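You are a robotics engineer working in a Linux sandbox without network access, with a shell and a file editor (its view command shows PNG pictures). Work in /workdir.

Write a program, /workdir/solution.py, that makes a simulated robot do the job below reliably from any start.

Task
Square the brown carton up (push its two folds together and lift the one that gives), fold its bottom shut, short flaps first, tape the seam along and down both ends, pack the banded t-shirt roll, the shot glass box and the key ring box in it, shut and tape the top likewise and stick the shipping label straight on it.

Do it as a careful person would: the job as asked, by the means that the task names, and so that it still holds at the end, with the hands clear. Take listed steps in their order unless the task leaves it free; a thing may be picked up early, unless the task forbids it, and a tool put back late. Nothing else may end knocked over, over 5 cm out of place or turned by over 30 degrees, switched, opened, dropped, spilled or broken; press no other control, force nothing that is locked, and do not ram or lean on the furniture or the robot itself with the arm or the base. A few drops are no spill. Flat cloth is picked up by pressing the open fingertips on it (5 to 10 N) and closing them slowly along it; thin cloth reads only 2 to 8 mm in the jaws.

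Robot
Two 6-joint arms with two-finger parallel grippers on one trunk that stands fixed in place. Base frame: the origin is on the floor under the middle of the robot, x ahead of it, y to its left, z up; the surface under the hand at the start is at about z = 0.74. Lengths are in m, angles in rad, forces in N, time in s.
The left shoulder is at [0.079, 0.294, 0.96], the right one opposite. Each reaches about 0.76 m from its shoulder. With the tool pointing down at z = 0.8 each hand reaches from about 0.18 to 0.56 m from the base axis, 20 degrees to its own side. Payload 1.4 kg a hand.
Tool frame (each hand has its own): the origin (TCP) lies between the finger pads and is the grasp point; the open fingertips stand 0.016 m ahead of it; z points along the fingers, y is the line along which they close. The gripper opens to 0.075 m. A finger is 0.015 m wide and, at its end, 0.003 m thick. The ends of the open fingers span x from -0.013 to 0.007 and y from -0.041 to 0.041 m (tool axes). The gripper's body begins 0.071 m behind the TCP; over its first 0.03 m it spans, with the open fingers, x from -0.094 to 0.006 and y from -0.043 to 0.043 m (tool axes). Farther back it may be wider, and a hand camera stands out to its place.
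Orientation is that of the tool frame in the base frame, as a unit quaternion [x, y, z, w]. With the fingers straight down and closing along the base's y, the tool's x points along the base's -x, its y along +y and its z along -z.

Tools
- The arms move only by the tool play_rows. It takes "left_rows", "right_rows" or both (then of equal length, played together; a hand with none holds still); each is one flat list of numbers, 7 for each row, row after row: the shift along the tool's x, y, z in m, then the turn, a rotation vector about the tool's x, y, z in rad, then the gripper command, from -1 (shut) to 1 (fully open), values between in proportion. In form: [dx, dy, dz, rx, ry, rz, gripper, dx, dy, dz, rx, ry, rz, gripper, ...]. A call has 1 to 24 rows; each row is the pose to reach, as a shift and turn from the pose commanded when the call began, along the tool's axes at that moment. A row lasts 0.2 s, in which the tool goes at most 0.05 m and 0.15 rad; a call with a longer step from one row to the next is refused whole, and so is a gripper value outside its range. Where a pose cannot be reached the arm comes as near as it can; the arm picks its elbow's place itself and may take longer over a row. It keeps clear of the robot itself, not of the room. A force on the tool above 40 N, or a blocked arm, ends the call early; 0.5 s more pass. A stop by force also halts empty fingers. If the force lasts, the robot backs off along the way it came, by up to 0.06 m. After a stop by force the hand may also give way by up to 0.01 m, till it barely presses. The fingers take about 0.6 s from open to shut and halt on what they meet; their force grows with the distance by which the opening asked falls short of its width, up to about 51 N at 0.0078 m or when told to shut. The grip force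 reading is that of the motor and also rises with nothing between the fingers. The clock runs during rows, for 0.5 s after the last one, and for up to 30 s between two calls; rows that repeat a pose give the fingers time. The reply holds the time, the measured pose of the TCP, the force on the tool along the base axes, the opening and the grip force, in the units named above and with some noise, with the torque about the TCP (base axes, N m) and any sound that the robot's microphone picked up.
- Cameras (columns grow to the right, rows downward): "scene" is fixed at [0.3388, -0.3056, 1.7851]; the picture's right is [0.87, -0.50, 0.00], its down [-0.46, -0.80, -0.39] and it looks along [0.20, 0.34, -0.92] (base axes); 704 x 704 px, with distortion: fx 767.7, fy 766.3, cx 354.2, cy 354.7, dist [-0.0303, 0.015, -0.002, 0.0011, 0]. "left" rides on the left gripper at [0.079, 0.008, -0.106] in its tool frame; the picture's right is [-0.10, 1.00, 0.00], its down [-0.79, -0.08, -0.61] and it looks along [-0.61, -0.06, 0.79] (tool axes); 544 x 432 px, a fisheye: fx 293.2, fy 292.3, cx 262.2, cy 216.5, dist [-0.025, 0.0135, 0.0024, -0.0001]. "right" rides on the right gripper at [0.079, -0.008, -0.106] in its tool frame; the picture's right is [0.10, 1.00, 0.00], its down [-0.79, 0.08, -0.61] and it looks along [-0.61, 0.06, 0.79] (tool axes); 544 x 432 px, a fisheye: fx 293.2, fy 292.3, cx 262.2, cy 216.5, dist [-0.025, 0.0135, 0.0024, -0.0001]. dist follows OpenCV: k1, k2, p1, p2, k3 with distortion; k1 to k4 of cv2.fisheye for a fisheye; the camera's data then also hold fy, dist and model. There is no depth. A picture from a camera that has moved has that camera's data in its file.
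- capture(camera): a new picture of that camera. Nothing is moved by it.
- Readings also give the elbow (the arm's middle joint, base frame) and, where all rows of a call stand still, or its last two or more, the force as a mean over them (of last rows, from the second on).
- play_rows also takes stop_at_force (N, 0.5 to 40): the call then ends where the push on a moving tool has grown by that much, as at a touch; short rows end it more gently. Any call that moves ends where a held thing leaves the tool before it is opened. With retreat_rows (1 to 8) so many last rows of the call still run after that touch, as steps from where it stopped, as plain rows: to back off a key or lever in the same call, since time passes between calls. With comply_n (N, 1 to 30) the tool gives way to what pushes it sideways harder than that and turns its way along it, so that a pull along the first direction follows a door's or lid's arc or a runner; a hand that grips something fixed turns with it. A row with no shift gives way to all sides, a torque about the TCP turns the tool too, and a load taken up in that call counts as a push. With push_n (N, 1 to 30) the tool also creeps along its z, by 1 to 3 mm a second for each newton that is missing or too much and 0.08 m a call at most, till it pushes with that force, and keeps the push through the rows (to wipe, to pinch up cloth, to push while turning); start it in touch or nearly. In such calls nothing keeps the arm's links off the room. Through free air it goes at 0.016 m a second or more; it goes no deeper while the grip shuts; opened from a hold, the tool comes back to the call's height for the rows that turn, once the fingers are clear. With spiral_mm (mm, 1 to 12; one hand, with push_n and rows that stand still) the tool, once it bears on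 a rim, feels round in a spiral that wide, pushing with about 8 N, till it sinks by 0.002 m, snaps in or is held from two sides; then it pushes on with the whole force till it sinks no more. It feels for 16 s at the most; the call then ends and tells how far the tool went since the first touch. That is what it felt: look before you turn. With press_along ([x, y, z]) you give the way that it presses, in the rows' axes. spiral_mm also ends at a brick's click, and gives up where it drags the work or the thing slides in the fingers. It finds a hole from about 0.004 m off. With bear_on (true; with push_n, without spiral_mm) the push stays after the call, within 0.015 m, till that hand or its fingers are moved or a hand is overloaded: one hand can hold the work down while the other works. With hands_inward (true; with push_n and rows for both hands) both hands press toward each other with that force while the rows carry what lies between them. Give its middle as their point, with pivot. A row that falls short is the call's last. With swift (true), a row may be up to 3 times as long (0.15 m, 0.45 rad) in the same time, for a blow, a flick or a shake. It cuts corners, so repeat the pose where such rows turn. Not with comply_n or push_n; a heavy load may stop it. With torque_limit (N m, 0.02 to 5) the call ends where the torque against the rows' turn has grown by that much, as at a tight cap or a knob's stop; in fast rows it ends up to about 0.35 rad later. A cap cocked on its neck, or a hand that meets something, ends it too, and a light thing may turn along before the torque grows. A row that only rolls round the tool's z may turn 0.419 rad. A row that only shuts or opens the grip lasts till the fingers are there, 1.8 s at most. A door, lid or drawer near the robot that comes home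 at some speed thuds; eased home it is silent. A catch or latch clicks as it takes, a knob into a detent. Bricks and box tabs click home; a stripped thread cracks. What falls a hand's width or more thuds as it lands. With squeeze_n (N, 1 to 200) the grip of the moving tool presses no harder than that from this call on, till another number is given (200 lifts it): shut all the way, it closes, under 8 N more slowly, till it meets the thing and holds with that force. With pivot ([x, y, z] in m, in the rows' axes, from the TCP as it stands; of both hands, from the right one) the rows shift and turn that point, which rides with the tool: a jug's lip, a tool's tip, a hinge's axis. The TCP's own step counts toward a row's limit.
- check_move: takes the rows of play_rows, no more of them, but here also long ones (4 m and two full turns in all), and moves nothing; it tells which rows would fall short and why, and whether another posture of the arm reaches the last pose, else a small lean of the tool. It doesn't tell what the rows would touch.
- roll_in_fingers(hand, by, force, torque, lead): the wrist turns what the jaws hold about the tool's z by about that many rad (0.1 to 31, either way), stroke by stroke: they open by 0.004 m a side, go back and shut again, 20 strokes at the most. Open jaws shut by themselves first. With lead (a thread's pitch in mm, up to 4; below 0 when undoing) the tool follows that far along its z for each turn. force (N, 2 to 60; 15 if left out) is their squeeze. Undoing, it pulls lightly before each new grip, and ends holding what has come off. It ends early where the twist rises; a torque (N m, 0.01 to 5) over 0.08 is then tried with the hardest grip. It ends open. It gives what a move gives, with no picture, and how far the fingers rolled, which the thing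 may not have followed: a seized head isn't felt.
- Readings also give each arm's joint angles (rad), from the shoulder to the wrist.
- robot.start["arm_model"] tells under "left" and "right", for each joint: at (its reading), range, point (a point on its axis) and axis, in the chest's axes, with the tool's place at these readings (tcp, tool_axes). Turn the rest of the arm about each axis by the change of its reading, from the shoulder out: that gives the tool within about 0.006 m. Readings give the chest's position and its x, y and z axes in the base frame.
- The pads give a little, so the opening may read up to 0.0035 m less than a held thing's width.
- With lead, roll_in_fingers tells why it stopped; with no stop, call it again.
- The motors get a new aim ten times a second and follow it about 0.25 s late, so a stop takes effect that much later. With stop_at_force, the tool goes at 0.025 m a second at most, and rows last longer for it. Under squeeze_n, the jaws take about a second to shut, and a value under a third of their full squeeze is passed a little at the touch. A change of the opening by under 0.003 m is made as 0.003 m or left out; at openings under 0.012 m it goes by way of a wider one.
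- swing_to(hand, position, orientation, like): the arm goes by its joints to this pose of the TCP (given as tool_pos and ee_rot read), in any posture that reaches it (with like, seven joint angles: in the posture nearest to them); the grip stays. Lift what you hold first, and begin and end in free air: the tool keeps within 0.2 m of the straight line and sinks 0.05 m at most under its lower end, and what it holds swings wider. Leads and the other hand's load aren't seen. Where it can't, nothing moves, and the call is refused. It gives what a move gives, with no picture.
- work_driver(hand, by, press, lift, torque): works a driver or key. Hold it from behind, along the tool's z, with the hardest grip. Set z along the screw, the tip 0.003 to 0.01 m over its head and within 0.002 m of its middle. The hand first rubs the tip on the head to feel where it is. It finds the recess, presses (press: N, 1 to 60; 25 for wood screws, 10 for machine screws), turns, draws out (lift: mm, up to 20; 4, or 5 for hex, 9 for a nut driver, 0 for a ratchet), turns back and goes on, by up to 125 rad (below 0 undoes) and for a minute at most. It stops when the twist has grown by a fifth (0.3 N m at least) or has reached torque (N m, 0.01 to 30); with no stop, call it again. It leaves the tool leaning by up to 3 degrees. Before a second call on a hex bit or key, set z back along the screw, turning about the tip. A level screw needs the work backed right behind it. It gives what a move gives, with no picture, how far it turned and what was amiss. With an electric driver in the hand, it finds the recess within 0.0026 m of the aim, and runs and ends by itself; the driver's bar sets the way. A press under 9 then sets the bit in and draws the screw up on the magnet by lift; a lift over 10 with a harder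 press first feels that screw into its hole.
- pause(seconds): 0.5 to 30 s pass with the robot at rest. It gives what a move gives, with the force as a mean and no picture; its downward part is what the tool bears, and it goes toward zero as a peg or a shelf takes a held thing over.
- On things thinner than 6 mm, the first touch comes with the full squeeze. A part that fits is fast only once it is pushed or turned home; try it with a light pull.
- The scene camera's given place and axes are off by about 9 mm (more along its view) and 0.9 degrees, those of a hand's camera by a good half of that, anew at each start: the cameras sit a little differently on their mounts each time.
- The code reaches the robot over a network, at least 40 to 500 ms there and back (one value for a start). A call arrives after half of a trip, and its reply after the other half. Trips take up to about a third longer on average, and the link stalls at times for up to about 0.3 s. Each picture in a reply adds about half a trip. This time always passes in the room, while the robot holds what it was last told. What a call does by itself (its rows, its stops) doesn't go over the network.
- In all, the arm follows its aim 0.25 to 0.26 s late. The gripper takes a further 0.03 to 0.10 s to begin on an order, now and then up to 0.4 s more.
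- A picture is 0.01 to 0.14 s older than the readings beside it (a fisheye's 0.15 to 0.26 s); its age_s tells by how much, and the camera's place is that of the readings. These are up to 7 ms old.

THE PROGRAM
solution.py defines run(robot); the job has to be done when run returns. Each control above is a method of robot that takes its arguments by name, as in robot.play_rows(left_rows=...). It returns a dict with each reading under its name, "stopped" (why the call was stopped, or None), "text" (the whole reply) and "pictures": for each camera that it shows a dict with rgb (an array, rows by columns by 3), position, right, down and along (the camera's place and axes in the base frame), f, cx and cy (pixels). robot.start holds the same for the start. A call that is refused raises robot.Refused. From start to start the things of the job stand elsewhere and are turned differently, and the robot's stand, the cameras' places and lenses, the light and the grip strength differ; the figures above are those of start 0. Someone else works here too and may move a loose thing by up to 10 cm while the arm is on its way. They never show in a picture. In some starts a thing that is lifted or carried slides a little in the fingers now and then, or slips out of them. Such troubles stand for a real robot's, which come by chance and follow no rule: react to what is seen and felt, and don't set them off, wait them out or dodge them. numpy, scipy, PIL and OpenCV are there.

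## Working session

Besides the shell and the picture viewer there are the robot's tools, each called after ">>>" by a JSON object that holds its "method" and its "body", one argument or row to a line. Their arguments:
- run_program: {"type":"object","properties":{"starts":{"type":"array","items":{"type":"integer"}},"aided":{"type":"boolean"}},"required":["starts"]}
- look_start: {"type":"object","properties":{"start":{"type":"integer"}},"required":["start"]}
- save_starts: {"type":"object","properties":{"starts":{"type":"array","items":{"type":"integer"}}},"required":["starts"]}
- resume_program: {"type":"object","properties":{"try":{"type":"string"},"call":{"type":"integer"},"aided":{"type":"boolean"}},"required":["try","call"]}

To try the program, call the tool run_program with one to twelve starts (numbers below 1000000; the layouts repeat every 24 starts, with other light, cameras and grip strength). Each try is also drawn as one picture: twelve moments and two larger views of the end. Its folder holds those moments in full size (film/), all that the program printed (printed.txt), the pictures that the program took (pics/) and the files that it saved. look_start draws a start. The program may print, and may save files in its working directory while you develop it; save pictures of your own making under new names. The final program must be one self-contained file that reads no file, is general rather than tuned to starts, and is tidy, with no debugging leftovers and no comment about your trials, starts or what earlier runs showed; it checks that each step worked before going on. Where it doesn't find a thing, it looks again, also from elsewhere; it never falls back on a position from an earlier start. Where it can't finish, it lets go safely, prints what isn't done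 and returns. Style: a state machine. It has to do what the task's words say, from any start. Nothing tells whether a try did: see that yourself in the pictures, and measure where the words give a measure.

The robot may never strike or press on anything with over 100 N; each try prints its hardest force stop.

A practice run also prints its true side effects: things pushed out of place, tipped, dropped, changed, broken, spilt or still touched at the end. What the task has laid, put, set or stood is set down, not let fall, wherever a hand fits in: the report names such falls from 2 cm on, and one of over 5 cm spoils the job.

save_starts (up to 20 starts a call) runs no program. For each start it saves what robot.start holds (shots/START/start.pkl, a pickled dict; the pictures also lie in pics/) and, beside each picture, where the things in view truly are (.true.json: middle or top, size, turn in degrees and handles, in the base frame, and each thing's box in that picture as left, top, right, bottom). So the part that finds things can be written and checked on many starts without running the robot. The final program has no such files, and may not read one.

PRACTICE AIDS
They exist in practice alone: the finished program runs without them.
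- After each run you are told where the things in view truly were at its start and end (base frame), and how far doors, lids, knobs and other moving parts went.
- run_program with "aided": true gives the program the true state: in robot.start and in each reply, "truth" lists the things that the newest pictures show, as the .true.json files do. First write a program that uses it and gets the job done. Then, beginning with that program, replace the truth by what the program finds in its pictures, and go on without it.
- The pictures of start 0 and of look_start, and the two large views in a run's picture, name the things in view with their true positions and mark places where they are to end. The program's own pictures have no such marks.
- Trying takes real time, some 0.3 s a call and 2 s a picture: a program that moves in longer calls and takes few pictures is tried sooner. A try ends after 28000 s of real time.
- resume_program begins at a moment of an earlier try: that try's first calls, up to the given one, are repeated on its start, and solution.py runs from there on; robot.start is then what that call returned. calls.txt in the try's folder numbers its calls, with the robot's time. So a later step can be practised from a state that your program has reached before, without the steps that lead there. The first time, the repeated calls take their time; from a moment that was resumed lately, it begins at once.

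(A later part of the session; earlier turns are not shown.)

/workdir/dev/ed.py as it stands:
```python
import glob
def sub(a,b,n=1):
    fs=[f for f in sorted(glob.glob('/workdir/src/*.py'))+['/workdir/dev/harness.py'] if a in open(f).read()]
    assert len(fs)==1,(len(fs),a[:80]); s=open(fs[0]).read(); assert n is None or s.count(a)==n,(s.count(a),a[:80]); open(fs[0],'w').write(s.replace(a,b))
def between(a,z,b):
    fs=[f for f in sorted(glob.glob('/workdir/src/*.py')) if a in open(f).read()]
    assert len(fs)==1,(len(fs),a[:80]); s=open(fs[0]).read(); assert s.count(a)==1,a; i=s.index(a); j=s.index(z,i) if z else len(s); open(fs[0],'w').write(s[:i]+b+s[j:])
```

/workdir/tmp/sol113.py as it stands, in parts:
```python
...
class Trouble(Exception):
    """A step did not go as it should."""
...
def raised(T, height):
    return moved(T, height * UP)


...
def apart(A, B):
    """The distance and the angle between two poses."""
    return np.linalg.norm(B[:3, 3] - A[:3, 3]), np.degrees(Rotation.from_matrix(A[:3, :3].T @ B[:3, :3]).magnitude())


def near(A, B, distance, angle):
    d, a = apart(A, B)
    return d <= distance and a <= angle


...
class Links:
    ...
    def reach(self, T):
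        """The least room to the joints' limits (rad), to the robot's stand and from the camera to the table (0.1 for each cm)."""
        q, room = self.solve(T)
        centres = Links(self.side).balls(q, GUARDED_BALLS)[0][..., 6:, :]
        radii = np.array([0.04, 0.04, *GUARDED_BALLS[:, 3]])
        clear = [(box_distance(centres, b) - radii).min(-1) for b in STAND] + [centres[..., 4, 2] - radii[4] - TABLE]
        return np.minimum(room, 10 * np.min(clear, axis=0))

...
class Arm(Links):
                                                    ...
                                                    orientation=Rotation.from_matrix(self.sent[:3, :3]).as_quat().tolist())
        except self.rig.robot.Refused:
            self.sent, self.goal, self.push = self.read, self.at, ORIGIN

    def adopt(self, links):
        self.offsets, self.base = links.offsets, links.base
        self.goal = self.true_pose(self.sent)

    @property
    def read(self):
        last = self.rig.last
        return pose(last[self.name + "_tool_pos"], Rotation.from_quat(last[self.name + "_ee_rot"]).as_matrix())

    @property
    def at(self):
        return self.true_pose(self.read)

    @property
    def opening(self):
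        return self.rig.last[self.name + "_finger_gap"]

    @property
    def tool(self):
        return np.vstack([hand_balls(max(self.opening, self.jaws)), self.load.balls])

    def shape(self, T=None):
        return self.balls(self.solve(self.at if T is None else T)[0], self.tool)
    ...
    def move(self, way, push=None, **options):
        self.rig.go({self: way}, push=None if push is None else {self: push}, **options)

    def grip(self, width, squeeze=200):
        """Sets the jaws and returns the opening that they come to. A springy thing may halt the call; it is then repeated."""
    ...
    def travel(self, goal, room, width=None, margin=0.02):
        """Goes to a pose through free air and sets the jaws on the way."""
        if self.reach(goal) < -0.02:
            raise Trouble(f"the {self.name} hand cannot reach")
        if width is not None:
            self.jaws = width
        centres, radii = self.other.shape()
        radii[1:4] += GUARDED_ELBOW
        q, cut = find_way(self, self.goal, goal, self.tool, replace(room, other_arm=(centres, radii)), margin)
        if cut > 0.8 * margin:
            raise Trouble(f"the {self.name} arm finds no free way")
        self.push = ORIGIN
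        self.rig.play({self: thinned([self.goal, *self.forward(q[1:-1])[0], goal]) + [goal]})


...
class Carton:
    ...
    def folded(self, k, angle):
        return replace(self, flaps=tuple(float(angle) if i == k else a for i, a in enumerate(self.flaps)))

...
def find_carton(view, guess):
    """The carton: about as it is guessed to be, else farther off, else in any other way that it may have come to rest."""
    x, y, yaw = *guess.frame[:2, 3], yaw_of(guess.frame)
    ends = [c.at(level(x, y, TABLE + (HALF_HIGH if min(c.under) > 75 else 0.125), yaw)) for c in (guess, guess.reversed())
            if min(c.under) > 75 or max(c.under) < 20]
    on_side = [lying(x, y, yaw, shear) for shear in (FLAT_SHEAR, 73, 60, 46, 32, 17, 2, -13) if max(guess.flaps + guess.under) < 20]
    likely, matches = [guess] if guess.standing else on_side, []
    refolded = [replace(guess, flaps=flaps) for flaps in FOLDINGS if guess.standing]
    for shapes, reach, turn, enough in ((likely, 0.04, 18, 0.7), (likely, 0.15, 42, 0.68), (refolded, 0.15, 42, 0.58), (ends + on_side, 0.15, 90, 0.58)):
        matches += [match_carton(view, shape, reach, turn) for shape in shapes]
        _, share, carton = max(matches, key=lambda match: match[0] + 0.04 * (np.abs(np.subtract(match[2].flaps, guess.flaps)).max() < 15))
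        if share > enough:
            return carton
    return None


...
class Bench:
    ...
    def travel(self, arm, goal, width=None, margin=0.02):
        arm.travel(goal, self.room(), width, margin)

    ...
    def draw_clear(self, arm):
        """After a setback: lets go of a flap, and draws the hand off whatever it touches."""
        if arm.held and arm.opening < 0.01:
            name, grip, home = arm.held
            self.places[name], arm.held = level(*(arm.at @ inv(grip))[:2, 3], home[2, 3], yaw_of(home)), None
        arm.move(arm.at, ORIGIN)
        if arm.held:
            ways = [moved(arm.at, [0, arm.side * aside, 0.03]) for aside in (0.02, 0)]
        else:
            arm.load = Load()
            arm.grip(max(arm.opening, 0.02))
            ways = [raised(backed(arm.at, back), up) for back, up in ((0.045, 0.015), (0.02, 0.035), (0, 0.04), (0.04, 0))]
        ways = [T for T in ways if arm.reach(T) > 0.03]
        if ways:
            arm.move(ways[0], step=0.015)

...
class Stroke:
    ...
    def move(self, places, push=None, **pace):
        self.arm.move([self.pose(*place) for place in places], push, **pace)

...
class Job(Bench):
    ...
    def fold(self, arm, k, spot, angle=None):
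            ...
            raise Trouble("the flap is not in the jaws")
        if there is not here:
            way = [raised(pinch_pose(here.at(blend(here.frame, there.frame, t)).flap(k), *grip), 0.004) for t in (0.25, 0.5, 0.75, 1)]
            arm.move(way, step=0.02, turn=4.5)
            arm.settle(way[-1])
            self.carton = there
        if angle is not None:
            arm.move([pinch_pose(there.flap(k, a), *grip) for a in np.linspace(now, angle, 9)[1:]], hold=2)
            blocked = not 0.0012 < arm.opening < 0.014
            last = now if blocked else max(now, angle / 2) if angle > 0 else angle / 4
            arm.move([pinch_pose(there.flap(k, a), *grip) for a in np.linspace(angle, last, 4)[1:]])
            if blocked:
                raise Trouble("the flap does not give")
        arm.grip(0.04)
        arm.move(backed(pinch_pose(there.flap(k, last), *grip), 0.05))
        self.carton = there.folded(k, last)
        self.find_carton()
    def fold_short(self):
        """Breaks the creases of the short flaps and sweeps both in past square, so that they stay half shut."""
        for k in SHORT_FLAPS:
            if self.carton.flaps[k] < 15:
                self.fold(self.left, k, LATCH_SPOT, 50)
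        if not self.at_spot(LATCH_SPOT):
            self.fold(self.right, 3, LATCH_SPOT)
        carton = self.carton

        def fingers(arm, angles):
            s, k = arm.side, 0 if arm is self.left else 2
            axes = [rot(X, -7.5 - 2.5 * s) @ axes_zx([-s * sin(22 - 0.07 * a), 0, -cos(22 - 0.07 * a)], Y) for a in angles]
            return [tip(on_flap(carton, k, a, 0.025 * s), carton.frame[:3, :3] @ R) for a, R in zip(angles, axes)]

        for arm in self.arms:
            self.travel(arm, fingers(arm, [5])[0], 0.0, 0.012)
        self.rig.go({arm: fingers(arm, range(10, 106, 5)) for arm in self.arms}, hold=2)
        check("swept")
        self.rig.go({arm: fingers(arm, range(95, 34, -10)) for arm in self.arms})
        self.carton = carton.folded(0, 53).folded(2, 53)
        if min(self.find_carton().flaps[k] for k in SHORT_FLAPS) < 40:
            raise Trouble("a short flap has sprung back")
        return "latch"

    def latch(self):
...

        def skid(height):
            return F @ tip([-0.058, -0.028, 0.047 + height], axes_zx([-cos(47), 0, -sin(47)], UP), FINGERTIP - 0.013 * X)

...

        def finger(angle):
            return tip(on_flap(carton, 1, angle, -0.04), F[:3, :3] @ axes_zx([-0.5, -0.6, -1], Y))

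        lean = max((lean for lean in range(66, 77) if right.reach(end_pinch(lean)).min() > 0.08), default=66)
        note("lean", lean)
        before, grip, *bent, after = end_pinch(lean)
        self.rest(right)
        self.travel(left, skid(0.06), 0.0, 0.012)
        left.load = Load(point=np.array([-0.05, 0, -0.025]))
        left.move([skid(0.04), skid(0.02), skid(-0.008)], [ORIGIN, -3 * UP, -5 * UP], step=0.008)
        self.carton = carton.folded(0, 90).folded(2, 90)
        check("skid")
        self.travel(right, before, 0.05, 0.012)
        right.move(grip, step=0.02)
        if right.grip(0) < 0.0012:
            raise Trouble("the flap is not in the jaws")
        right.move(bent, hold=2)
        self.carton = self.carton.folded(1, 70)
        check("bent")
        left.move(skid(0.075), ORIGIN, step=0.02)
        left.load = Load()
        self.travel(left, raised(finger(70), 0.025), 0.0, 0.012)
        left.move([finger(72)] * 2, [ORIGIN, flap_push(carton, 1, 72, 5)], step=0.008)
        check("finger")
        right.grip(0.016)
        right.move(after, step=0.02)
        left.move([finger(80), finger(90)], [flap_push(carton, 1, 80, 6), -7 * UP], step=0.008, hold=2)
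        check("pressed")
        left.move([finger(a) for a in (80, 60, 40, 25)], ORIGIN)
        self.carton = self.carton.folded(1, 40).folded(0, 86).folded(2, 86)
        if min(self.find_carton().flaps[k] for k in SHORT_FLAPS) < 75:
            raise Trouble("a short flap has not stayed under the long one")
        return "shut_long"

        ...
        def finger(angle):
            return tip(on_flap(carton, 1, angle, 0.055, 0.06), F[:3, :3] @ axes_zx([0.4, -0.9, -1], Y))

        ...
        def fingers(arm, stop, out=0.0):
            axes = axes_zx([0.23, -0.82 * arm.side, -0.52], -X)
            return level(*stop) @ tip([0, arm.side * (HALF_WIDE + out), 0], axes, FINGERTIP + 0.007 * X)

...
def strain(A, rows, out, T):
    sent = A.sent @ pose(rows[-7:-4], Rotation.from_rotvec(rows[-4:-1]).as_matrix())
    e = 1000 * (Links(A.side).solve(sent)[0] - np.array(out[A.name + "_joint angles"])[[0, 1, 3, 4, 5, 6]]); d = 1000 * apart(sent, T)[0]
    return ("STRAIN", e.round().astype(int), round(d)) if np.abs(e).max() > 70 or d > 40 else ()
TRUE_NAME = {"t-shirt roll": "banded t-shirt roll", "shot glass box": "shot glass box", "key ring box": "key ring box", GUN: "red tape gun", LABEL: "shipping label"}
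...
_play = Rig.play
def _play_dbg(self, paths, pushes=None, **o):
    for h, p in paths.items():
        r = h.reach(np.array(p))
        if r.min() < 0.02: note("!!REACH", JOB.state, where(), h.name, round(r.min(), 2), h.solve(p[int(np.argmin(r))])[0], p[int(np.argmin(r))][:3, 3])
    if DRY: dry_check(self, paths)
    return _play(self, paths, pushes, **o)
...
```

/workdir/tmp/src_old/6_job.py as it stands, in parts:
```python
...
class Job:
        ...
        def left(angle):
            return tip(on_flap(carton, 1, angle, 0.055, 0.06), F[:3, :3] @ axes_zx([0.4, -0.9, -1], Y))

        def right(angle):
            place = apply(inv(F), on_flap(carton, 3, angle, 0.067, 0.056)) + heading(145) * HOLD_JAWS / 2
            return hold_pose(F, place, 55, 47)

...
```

View /workdir/tmp/a.png

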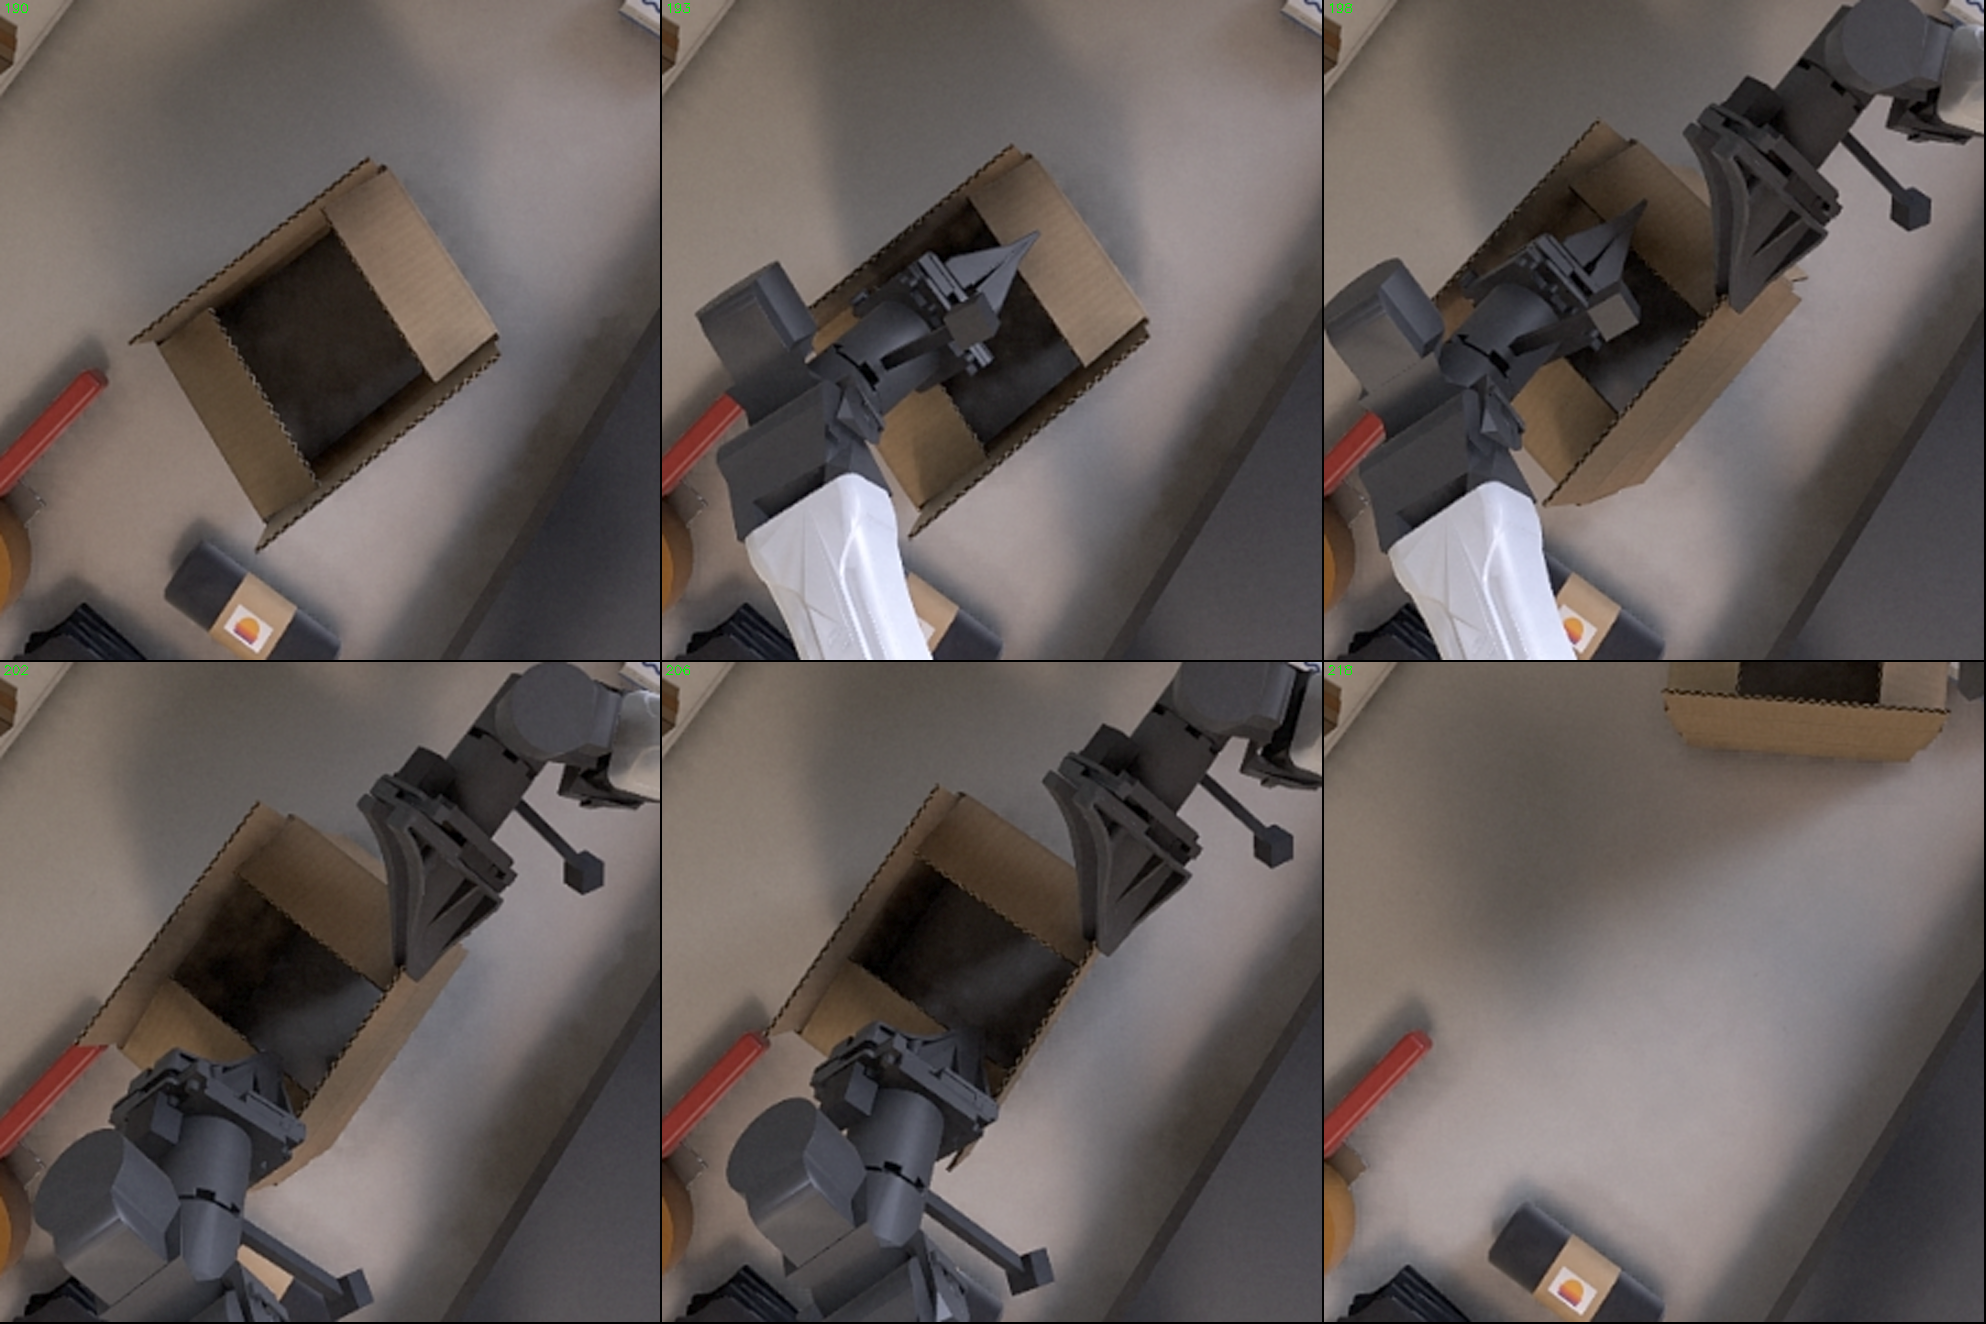

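```bash
cd /workdir; for s in 104 112; do grep -A9 -m1 "== square_up" runs/113_start$s/log.txt | cut -c1-200; grep -A12 "TROUBLE square_up" runs/113_start$s/log.txt | cut -c1-160; done; grep -B8 -A10 "TROUBLE prise" runs/113_start108/log.txt | cut -c1-170; for d in runs/11[0-3]_*; do grep -h "latch" $d/moves.txt | awk 'NR==2' | cut -c1-140; done 2>/dev/null | awk '{print $7,$8,$9,$10,$11,$12,$13,$14,$15}' | head -40
```

```text
== square_up #128 t=242
pin 0.0006
  check over #135 c [0.507 0.176 0.797] yaw 72.8 up -0.00 shear -45 flaps [ 0. -0.  0.  0.] 
  #138 scene find_carton c [0.482 0.102 0.814] yaw 73.2 up 0.00 shear 20 flaps [-0. -0.  0. -0.] | off [-2.   1.4  0. ] 0.3 shear -0 flaps [-0. -0.  0. -0.] (2.0s)
** TROUBLE square_up #138 the carton has not stayed square ['square_up:1825']
== place_flat #144 t=275
  #145 scene find_carton c [0.482 0.1   0.814] yaw 73.4 up 0.00 shear 19 flaps [-0. -0.  0. -0.] | off [-2.7 -0.4  0.3] 0.5 shear -1 flaps [-0. -0.  0. -0.] (2.1s)
== square_up #145 t=275
pin 0.0003
  check over #152 c [0.508 0.176 0.796] yaw 73.0 up -0.00 shear -45 flaps [ 0. -0.  0.  0.] 
** TROUBLE square_up #138 the carton has not stayed square ['square_up:1825']
== place_flat #144 t=275
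  #145 scene find_carton c [0.482 0.1   0.814] yaw 73.4 up 0.00 shear 19 flaps [-0. -0.  0. -0.] | off [-2.7 -0.4  0.3] 0.5 shear -1 flaps [-0. -0.  0. -0.] (2.
== square_up #145 t=275
pin 0.0003
  check over #152 c [0.508 0.176 0.796] yaw 73.0 up -0.00 shear -45 flaps [ 0. -0.  0.  0.] 
  #155 scene find_carton c [0.489 0.121 0.818] yaw 73.0 up 0.00 shear 4 flaps [-0. -0. -0.  0.] | off [-1.8  1.2  0. ] 0.1 shear -0 flaps [-0. -0. -0.  0.] (2.0
== stand_up #155 t=298
stand (np.float64(0.0), 35, 1, 14)
  #166 scene find_carton c [0.362 0.066 0.865] yaw 72.6 up 1.00 shear 7 flaps [-2.  3.  1. -3.] | off [-2.6  0.1 -1.2] 0.4 shear 0 flaps [-2.  3.  0. -3.] (6.5s
== fetch_gun #166 t=330
  #167 scene find_thing tape gun [0.548 0.33  0.769] yaw 5.3 (0.5s)
spot tape gun [ 0.525  0.305 60.   ] 0.084 0.21
== square_up #119 t=228
pin 0.0003
  check over #126 c [0.528 0.159 0.797] yaw 73.1 up -0.00 shear -45 flaps [ 0. -0.  0.  0.] 
  #129 scene find_carton c [0.504 0.083 0.814] yaw 73.1 up 0.00 shear 19 flaps [ 0. -0.  0. -0.] | off [-0.7 -0.9  0.3] 0.0 shear -1 flaps [ 0. -0.  0. -0.] (0.6s)
** TROUBLE square_up #129 the carton has not stayed square ['square_up:1825']
== place_flat #135 t=261
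  #136 scene find_carton c [0.505 0.084 0.814] yaw 73.1 up 0.00 shear 19 flaps [ 0.  0.  0. -0.] | off [-0.4 -0.2  0.1] -0.0 shear -0 flaps [ 0.  0.  0. -0.] (0.6s)
== square_up #136 t=261
pin 0.0002
  check over #143 c [0.53  0.16  0.796] yaw 73.8 up 0.00 shear -45 flaps [ 0. -0.  0.  0.] 
** TROUBLE square_up #129 the carton has not stayed square ['square_up:1825']
== place_flat #135 t=261
  #136 scene find_carton c [0.505 0.084 0.814] yaw 73.1 up 0.00 shear 19 flaps [ 0.  0.  0. -0.] | off [-0.4 -0.2  0.1] -0.0 shear -0 flaps [ 0.  0.  0. -0.] (0
== square_up #136 t=261
pin 0.0002
  check over #143 c [0.53  0.16  0.796] yaw 73.8 up 0.00 shear -45 flaps [ 0. -0.  0.  0.] 
  #146 scene find_carton c [0.513 0.105 0.818] yaw 73.8 up 0.00 shear 3 flaps [ 0.  0. -0.  0.] | off [-0.6  0.4  0. ] 0.2 shear -0 flaps [ 0.  0. -0.  0.] (0.6
== stand_up #146 t=283
stand (np.float64(0.0), 40, 1, 10)
  #157 scene find_carton c [0.365 0.061 0.865] yaw 73.6 up 1.00 shear 7 flaps [-3.  1.  1. -3.] | off [-1.  -1.5 -1.2] 0.3 shear 1 flaps [-3.  1.  0. -3.] (3.2s
== fetch_gun #157 t=313
  #158 scene find_thing tape gun [0.569 0.312 0.769] yaw -3.7 (0.6s)
  #160 left still_there tape gun 0.73 [-19.9   6.8   0.4]
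spot key ring box [  0.24  -0.28 -90.  ] 0.023 0.19
== park #107 t=193
== place_flat #107 t=193
  #109 scene find_carton c [ 0.49  -0.093  0.75 ] yaw 81.7 up 0.00 shear 85 flaps [ 0.  0. -0.  0.] | off [-4.7  1.4  4.2] -0.5 shear -3 flaps [ 0.  0. -0.  0.] (0.6s)
opening room 0.854 1.2057
== prise #109 t=196
slid 0.0096
ledge 0.0073 [np.float64(0.0006284840586238127), np.float64(0.0015186416775510025)] [-0.119  0.108  0.008]
** TROUBLE prise #119 the fingers have missed the ledge ['prise:1784']
== place_flat #125 t=223
  #127 scene find_carton c [ 0.493 -0.094  0.75 ] yaw 81.7 up 0.00 shear 85 flaps [ 0.  0. -0.  0.] | off [-4.2  1.6  3.9] -0.5 shear -3 flaps [ 0.  0. -0.  0.] (0.6s)
opening room 0.6467 1.2057
lags [array([-2.,  0.,  0.]), array([-0.,  1., -0.])]
lags [array([-2.,  0., -0.]), array([-0.,  1., -0.])]
  #136 scene find_carton c [ 0.452 -0.045  0.751] yaw 75.1 up 0.00 shear 84 flaps [0. 0. 0. 0.] | off [-4.4  1.4  5. ] -0.5 shear -4 flaps [0. 0. 0. 0.] (0.6s)
opening room 1.3 1.2057
== prise #136 t=246
slid 0.0068
ledge 0.0019 [np.float64(0.0003311559767530392), np.float64(0.0011164264928816836)] [-0.12   0.11   0.002]
[384 1 921] F [-2 1 1] q [0.4
[382 -8 931] F [2 0 7] q [0.43
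[379 1 929] F [0 0 7] q [0.43
[387 -4 931] F [0 1 8] q [0.42
[370 2 929] F [0 1 7] q [0.44
[373 -10 930] F [1 0 8] q [0.44
[380 -9 994] F [-1 1 0] q [0.46
[378 4 994] F [-3 0 -1] q [0.44
[370 -12 994] F [-2 1 0] q [0.45
[383 1 931] F [-2 0 8] q [0.44
[364 -4 993] F [-2 0 0] q [0.44
[381 -3 993] F [-2 2 -1] q [0.41
[384 -5 931] F [0 1 7] q [0.42
[387 -2 931] F [2 0 7] q [0.42
[377 5 931] F [1 1 7] q [0.38
[376 5 931] F [-2 1 6] q [0.4
[382 -8 934] F [0 0 8] q [0.44
[372 0 931] F [1 0 6] q [0.43
[381 -3 933] F [-2 0 6] q [0.42
[386 -10 933] F [ 5 -3 7] q
[383 -6 933] F [ 4 -2 7] q
[390 -15 980] F [ 0 2 18] q
[374 -12 934] F [ 1 -1 5] q
```

```bash
cd /workdir; cat > tmp/e.py <<'E'
exec(open('/workdir/dev/ed.py').read())
sub('''        """Goes to a pose through free air and sets the jaws on the way."""
        if self.reach(goal) < -0.02:
            raise Trouble(f"the {self.name} hand cannot reach")
        if width is not None:
            self.jaws = width
''','''        """Sets the jaws and goes to a pose through free air."""
        if self.reach(goal) < -0.02:
            raise Trouble(f"the {self.name} hand cannot reach")
        if width is not None and width != self.jaws:
            self.jaws = width
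            self.move(self.goal, ORIGIN)
''')
sub('''        def skid(height):
            return F @ tip([-0.058, -0.028, 0.047 + height],''','''        def skid(height, aside=-0.028):
            return F @ tip([-0.058, aside, 0.047 + height],''')
sub('''        self.travel(left, skid(0.06), 0.0, 0.012)
''','''        self.travel(left, skid(0.06, -0.008), 0.0, 0.012)
''')
sub('''        left.move([skid(0.04), skid(0.02), skid(-0.008)], [ORIGIN, -3 * UP, -5 * UP], step=0.008)
''','''        left.move([skid(0.04, -0.008), skid(0.02, -0.012), skid(0.008), skid(-0.008)], [ORIGIN, -3 * UP, -4 * UP, -5 * UP], step=0.008)
        if left.miss > 0.025:
            raise Trouble("the fingers do not get down on the short flaps")
''')
sub('''        right.move(bent, hold=2)
        self.carton = self.carton.folded(1, 70)
''','''        right.move(bent, hold=2)
        if not right.pinching:
            right.move(bent[::-2] + [grip])
            raise Trouble("the flap does not give")
        self.carton = self.carton.folded(1, 70)
''')
sub('''        left.move([finger(a) for a in (80, 60, 40, 25)], ORIGIN)
''','''        left.move([*(finger(a) for a in (80, 60, 40, 25)), raised(finger(25), 0.03)], ORIGIN)
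''')
sub('''        self.rig.go({arm: fingers(arm, range(95, 34, -10)) for arm in self.arms})
''','''        self.rig.go({arm: [*fingers(arm, range(95, 34, -10)), raised(*fingers(arm, [35]), 0.04)] for arm in self.arms})
''')
sub('''    @property
    def tool(self):''','''    @property
    def pinching(self):
        """Whether the shut jaws have card between them, and are not prised open by it."""
        return 0.0012 < self.opening < 0.014

    @property
    def miss(self):
        return apart(self.at, self.goal)[0]

    @property
    def tool(self):''')
sub("blocked = not 0.0012 < arm.opening < 0.014","blocked = not arm.pinching")
sub("arm.grip(max(arm.opening, 0.02))","arm.grip(max(arm.opening, 0.035 if arm.pinching else 0.02))")
sub('''        if share > enough:
            return carton
    return None
''','''        if share > enough:
            return carton
    return carton if share > 0.45 and near(carton.frame, guess.frame, 0.025, 10) else None
''')
sub('''    return ("STRAIN", e.round()''','''    if np.abs(e).max() <= 70 and d <= 40: return ("miss", round(1000 * apart(T, GOALS[A.name])[0]) if A.name in GOALS else "")
    return ("miss", round(1000 * apart(T, GOALS[A.name])[0]) if A.name in GOALS else "", "STRAIN", e.round()''')
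sub('''def _play_dbg(self, paths, pushes=None, **o):
''','''GOALS = {}
def _play_dbg(self, paths, pushes=None, **o):
    GOALS.update({h.name: p[-1] for h, p in paths.items()})
''')
E
python3 tmp/e.py; grep -h " latch " runs/11[0-3]_*/moves.txt | grep " r 1[0-9] " | awk '{for(i=1;i<=NF;i++) if($i=="gap") print $(i+1)}' | sort -n | uniq -c | head -40; cat dev/dryall; cat dev/build
```

```text
      7 0.0
      1 0.0024
      4 0.0026
     19 0.0027
      8 0.0028
      7 0.0029
      1 0.0031
      1 0.0032
      1 0.0033
      1 0.0146
      7 0.0155
     17 0.0156
      7 0.0157
      1 0.0158
      2 0.0495
      6 0.0496
      4 0.0497
      6 0.0498
      3 0.0499
      8 0.05
      4 0.0502
      1 0.0503
      5 0.0504
      2 0.0505
      2 0.0507
#!/bin/bash
cd /workdir; A=("$@"); H=$(( (${#A[@]}+1)/2 ))
timeout 570 dev/dryrun $X ${A[@]:0:$H} > tmp/o1.txt & sleep 1; timeout 570 dev/dryrun $X ${A[@]:$H} > tmp/o2.txt; wait
cat tmp/o1.txt tmp/o2.txt | grep -v "cpu \|== END None" | cut -c1-150 | awk '{k=$1 $2 $3 $4; if($1=="start"){delete seen} if(!(k in seen))print; seen[k]=1}'
#!/usr/bin/env python3
# build [run:call] [NAME=value ...]   -> dev solution.py
import sys,glob,base64,py_compile
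s="".join(open(f).read() for f in sorted(glob.glob('/workdir/src/*.py')))+open('/workdir/dev/harness.py').read()
for a in sys.argv[1:]:
    if '=' in a: s+=a+"\n"
    elif a.endswith('.py'): s+=open(a).read()
    else:
        r,*st,n=a.split(':'); f=glob.glob('/workdir/runs/%03d_start%s/ck_%04d_*.pkl'%(int(r),st[0] if st else '*',int(n)))[0]
        s+='RESUME = %r\n'%base64.b64encode(open(f,'rb').read()).decode(); print('resume',f.split('/')[-2],'call',int(n),f.split('/')[-1])
open('/workdir/solution.py','w').write(s); py_compile.compile('/workdir/solution.py',doraise=True)
```

```bash
cd /workdir; dev/build MAX_TROUBLES=6; time dev/dryall 0 1 2 5 7 9
```

```text
start 0 [0. 0.]
    !!CLUTTER park 1701:pick_up right -0.007
    !!CLUTTER park 1701:grip<pick_up right -0.007
start 1 [0.   0.05]
    !!HIT park 1701:pick_up right label -0.006
    !!HIT park 1701:grip<pick_up right label -0.002
start 2 [-0.05 -0.05]
start 5 [-0.05  0.05]
    !!CLUTTER park 1701:pick_up right -0.013
    !!CLUTTER park 1701:grip<pick_up right -0.013
start 7 [-0.05 -0.1 ]
    !!HIT square_up 1824:travel<travel right label -0.008
    !!HIT square_up 1828: right label -0.008
    !!HIT square_up 1829: right label -0.012
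start 9 [-0.05 -0.05]
real	1m49.506s
user	3m25.831s
sys	0m2.307s
```

>>> {"method": "run_program", "body": {
  "starts": [247,111,113,114,115,116,117,118,119,120,121,122],
  "aided": true
}}

```text
start 247: the program ran to its end; ended at 1901 s after 678 calls; force stops 0; side effects: none; picture: runs/116_start247/film.png
truly, at the start (base frame, m): brown carton middle [0.511, 0.06, 0.742], turned -90.0 degrees; banded t-shirt roll middle [0.28, 0.068, 0.76], turned 82.0 degrees; brown carton inside top [0.467, 0.06, 0.818], turned -90.0 degrees; shot glass box middle [0.346, -0.31, 0.762], turned -91.0 degrees; key ring box middle [0.303, -0.128, 0.753], turned -100.0 degrees; shipping label middle [0.492, -0.28, 0.815], turned -103.0 degrees; brown carton back bottom flap middle [0.422, -0.09, 0.751], turned to 0.0 degrees (shut 90.0, open 0.0); brown carton left bottom flap middle [0.426, 0.09, 0.748], turned to 0.0 degrees (shut 90.0, open 0.0); brown carton front bottom flap middle [0.422, 0.06, 0.742], turned to 0.0 degrees (shut 90.0, open 0.0); label feeder middle [0.517, -0.286, 0.777], turned -103.0 degrees; brown carton back wall middle [0.511, -0.09, 0.751], turned to 178.0 degrees (shut 90.0, open 0.0); brown carton left wall middle [0.511, 0.09, 0.748], turned to 2.0 degrees (shut 90.0, open 0.0); silicone wrap middle [0.422, -0.415, 0.772], turned -90.0 degrees; brown carton back top flap middle [0.6, -0.091, 0.751], turned to 0.0 degrees (shut 90.0, open 0.0); silicone wrap middle [0.505, -0.415, 0.772], turned -90.0 degrees; brown carton left top flap middle [0.596, 0.089, 0.748], turned to 0.0 degrees (shut 90.0, open 0.0)
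truly, at the end (base frame, m): brown carton middle [0.392, 0.077, 0.792], turned 25.0 degrees; shipping label middle [0.416, 0.027, 0.845], turned -65.0 degrees; folded printed t-shirt middle [0.338, 0.466, 0.792], turned -90.0 degrees; folded printed t-shirt middle [0.344, 0.46, 0.771], turned -89.0 degrees; silicone wrap middle [0.422, -0.415, 0.772], turned -90.0 degrees; folded printed t-shirt middle [0.347, 0.464, 0.75], turned -91.0 degrees; silicone wrap middle [0.422, -0.498, 0.772], turned -90.0 degrees; silicone wrap middle [0.505, -0.415, 0.772], turned -90.0 degrees; label feeder middle [0.517, -0.286, 0.777], turned -104.0 degrees; silicone wrap middle [0.505, -0.498, 0.772], turned -90.0 degrees; red tape gun middle [0.556, 0.261, 0.769], turned 2.0 degrees; brown carton front top flap middle [0.407, 0.042, 0.843], turned to 90.2 degrees (shut 90.0, open 0.0); brown carton left top flap middle [0.361, -0.021, 0.839], turned to 89.9 degrees (shut 90.0, open 0.0); brown carton left wall middle [0.326, -0.037, 0.792], turned to 89.8 degrees (shut 90.0, open 0.0); oven rack middle [0.482, -0.64, 0.799], turned -90.0 degrees; brown carton back top flap middle [0.44, -0.028, 0.843], turned to 90.1 degrees (shut 90.0, open 0.0)
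truly, parts that move: brown carton back bottom flap turns from 90 (shut) to 0 (open) degrees: 0 at the start, -9.1 to 90.3 on the way, 90.1 at the end; brown carton left bottom flap turns from 90 (shut) to 0 (open) degrees: 0 at the start, 0 to 94.8 on the way, 89.7 at the end; brown carton front bottom flap turns from 90 (shut) to 0 (open) degrees: 0 at the start, -5.9 to 90.3 on the way, 90 at the end; brown carton back wall turns from 90 (shut) to 0 (open) degrees: 178 at the start, 45 to 178 on the way, 90.2 at the end; brown carton left wall turns from 90 (shut) to 0 (open) degrees: 2 at the start, 2 to 135 on the way, 89.8 at the end; brown carton back top flap turns from 90 (shut) to 0 (open) degrees: 0 at the start, -1.9 to 90.3 on the way, 90.1 at the end; brown carton left top flap turns from 90 (shut) to 0 (open) degrees: 0 at the start, -0.5 to 93.9 on the way, 89.9 at the end; brown carton front top flap turns from 90 (shut) to 0 (open) degrees: 0 at the start, -0.6 to 90.3 on the way, 90.2 at the end
park: a pose was out of reach
fold_short: a short flap has sprung back
fold_short: the flap is not in the jaws

start 111: the program ran to its end; ended at 934 s after 495 calls; force stops 0; side effects: none; picture: runs/116_start111/film.png
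truly, at the start (base frame, m): banded t-shirt roll middle [0.332, 0.227, 0.76], turned -179.0 degrees; brown carton inside top [0.459, 0.026, 0.818], turned -90.0 degrees; shot glass box middle [0.433, -0.299, 0.762], turned -111.0 degrees; key ring box middle [0.256, -0.221, 0.753], turned -169.0 degrees; shipping label middle [0.619, -0.3, 0.815], turned -80.0 degrees; silicone wrap middle [0.422, -0.498, 0.772], turned -90.0 degrees; silicone wrap middle [0.422, -0.415, 0.772], turned -90.0 degrees; brown carton left bottom flap middle [0.419, 0.056, 0.748], turned to 0.0 degrees (shut 90.0, open 0.0); brown carton front bottom flap middle [0.415, 0.026, 0.742], turned to 0.0 degrees (shut 90.0, open 0.0); silicone wrap middle [0.505, -0.498, 0.772], turned -90.0 degrees; brown carton back bottom flap middle [0.414, -0.124, 0.751], turned to 0.0 degrees (shut 90.0, open 0.0); silicone wrap middle [0.505, -0.415, 0.772], turned -90.0 degrees; brown carton left wall middle [0.504, 0.056, 0.748], turned to 2.0 degrees (shut 90.0, open 0.0); brown carton right bottom flap middle [0.417, -0.154, 0.744], turned to -0.0 degrees (shut 90.0, open 0.0); oven rack middle [0.482, -0.64, 0.799], turned -90.0 degrees; brown carton back wall middle [0.502, -0.124, 0.751], turned to 178.0 degrees (shut 90.0, open 0.0)
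truly, at the end (base frame, m): brown carton middle [0.413, 0.075, 0.866], turned -154.0 degrees; banded t-shirt roll middle [0.302, 0.297, 0.76], turned 180.0 degrees; brown carton inside top [0.446, 0.006, 0.911], turned -154.0 degrees; shot glass box middle [0.282, -0.337, 0.762], turned -180.0 degrees; key ring box middle [0.263, -0.419, 0.753], turned 165.0 degrees; shipping label middle [0.619, -0.3, 0.815], turned -80.0 degrees; red tape gun middle [0.534, 0.365, 0.769], turned 79.0 degrees; folded printed t-shirt middle [0.338, 0.466, 0.792], turned -90.0 degrees; folded printed t-shirt middle [0.344, 0.46, 0.771], turned -89.0 degrees; folded printed t-shirt middle [0.347, 0.464, 0.75], turned -91.0 degrees; brown carton left wall middle [0.542, 0.052, 0.866], turned to 89.5 degrees (shut 90.0, open 0.0); silicone wrap middle [0.422, -0.415, 0.772], turned -90.0 degrees; brown carton left bottom flap middle [0.507, 0.036, 0.913], turned to 89.9 degrees (shut 90.0, open 0.0); brown carton right wall middle [0.349, -0.041, 0.866], turned to 89.5 degrees (shut 90.0, open 0.0); brown carton right bottom flap middle [0.384, -0.024, 0.913], turned to 89.9 degrees (shut 90.0, open 0.0); brown carton front bottom flap middle [0.429, 0.041, 0.917], turned to 90.2 degrees (shut 90.0, open 0.0)
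truly, parts that move: brown carton left bottom flap turns from 90 (shut) to 0 (open) degrees: 0 at the start, -3.1 to 94.7 on the way, 89.9 at the end; brown carton front bottom flap turns from 90 (shut) to 0 (open) degrees: 0 at the start, -9.2 to 90.3 on the way, 90.2 at the end; brown carton back bottom flap turns from 90 (shut) to 0 (open) degrees: 0 at the start, -12.7 to 90.3 on the way, 90.2 at the end; brown carton left wall turns from 90 (shut) to 0 (open) degrees: 2 at the start, 2 to 135 on the way, 89.5 at the end; brown carton right bottom flap turns from 90 (shut) to 0 (open) degrees: -0 at the start, -0 to 90 on the way, 89.9 at the end; brown carton back wall turns from 90 (shut) to 0 (open) degrees: 178 at the start, 45 to 178 on the way, 90.5 at the end; brown carton left top flap turns from 90 (shut) to 0 (open) degrees: 0 at the start, 0 to 0 on the way, 0 at the end; brown carton front top flap turns from 90 (shut) to 0 (open) degrees: 0 at the start, -0.7 to 2.7 on the way, 0.4 at the end
tape: the tape does not take hold
tape: the tape does not take hold
tape: the tape does not take hold
tape: the tape does not take hold
Not done: fold and tape the bottom; pack the goods; fold and tape the top; put the tape gun back; stick the label on

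start 113: the program ran to its end; ended at 1151 s after 610 calls; force stops 0; side effects: none; picture: runs/116_start113/film.png
truly, at the start (base frame, m): banded t-shirt roll middle [0.424, 0.263, 0.76], turned 152.0 degrees; brown carton inside top [0.435, 0.057, 0.818], turned -132.0 degrees; shot glass box middle [0.54, -0.283, 0.762], turned -83.0 degrees; key ring box middle [0.415, -0.288, 0.753], turned 166.0 degrees; shipping label middle [0.656, -0.201, 0.815], turned -120.0 degrees; brown carton back wall middle [0.369, -0.085, 0.751], turned to 178.0 degrees (shut 90.0, open 0.0); brown carton right bottom flap middle [0.285, -0.051, 0.744], turned to -0.0 degrees (shut 90.0, open 0.0); brown carton front bottom flap middle [0.402, 0.086, 0.742], turned to 0.0 degrees (shut 90.0, open 0.0); brown carton back bottom flap middle [0.303, -0.025, 0.751], turned to 0.0 degrees (shut 90.0, open 0.0); brown carton left bottom flap middle [0.425, 0.106, 0.748], turned to 0.0 degrees (shut 90.0, open 0.0); brown carton back top flap middle [0.435, -0.144, 0.751], turned to 0.0 degrees (shut 90.0, open 0.0); brown carton left wall middle [0.489, 0.05, 0.748], turned to 2.0 degrees (shut 90.0, open 0.0); brown carton left top flap middle [0.552, -0.007, 0.748], turned to 0.0 degrees (shut 90.0, open 0.0); brown carton front top flap middle [0.535, -0.032, 0.742], turned to 0.0 degrees (shut 90.0, open 0.0); silicone wrap middle [0.472, -0.415, 0.772], turned -90.0 degrees; folded printed t-shirt middle [0.388, 0.466, 0.792], turned -90.0 degrees
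truly, at the end (base frame, m): brown carton middle [0.402, 0.073, 0.792], turned 27.0 degrees; shipping label middle [0.433, 0.024, 0.845], turned -64.0 degrees; folded printed t-shirt middle [0.388, 0.466, 0.792], turned -90.0 degrees; folded printed t-shirt middle [0.394, 0.46, 0.771], turned -89.0 degrees; folded printed t-shirt middle [0.397, 0.464, 0.75], turned -91.0 degrees; silicone wrap middle [0.472, -0.415, 0.772], turned -90.0 degrees; silicone wrap middle [0.472, -0.498, 0.772], turned -90.0 degrees; silicone wrap middle [0.555, -0.415, 0.772], turned -90.0 degrees; silicone wrap middle [0.555, -0.498, 0.772], turned -90.0 degrees; brown carton front top flap middle [0.419, 0.039, 0.843], turned to 90.1 degrees (shut 90.0, open 0.0); brown carton left top flap middle [0.375, -0.026, 0.839], turned to 89.7 degrees (shut 90.0, open 0.0); brown carton left wall middle [0.341, -0.043, 0.792], turned to 89.5 degrees (shut 90.0, open 0.0); brown carton back top flap middle [0.454, -0.03, 0.843], turned to 90.0 degrees (shut 90.0, open 0.0); brown carton back wall middle [0.471, -0.064, 0.792], turned to 90.5 degrees (shut 90.0, open 0.0); brown carton right top flap middle [0.498, 0.035, 0.839], turned to 89.7 degrees (shut 90.0, open 0.0); oven rack middle [0.532, -0.64, 0.799], turned -90.0 degrees
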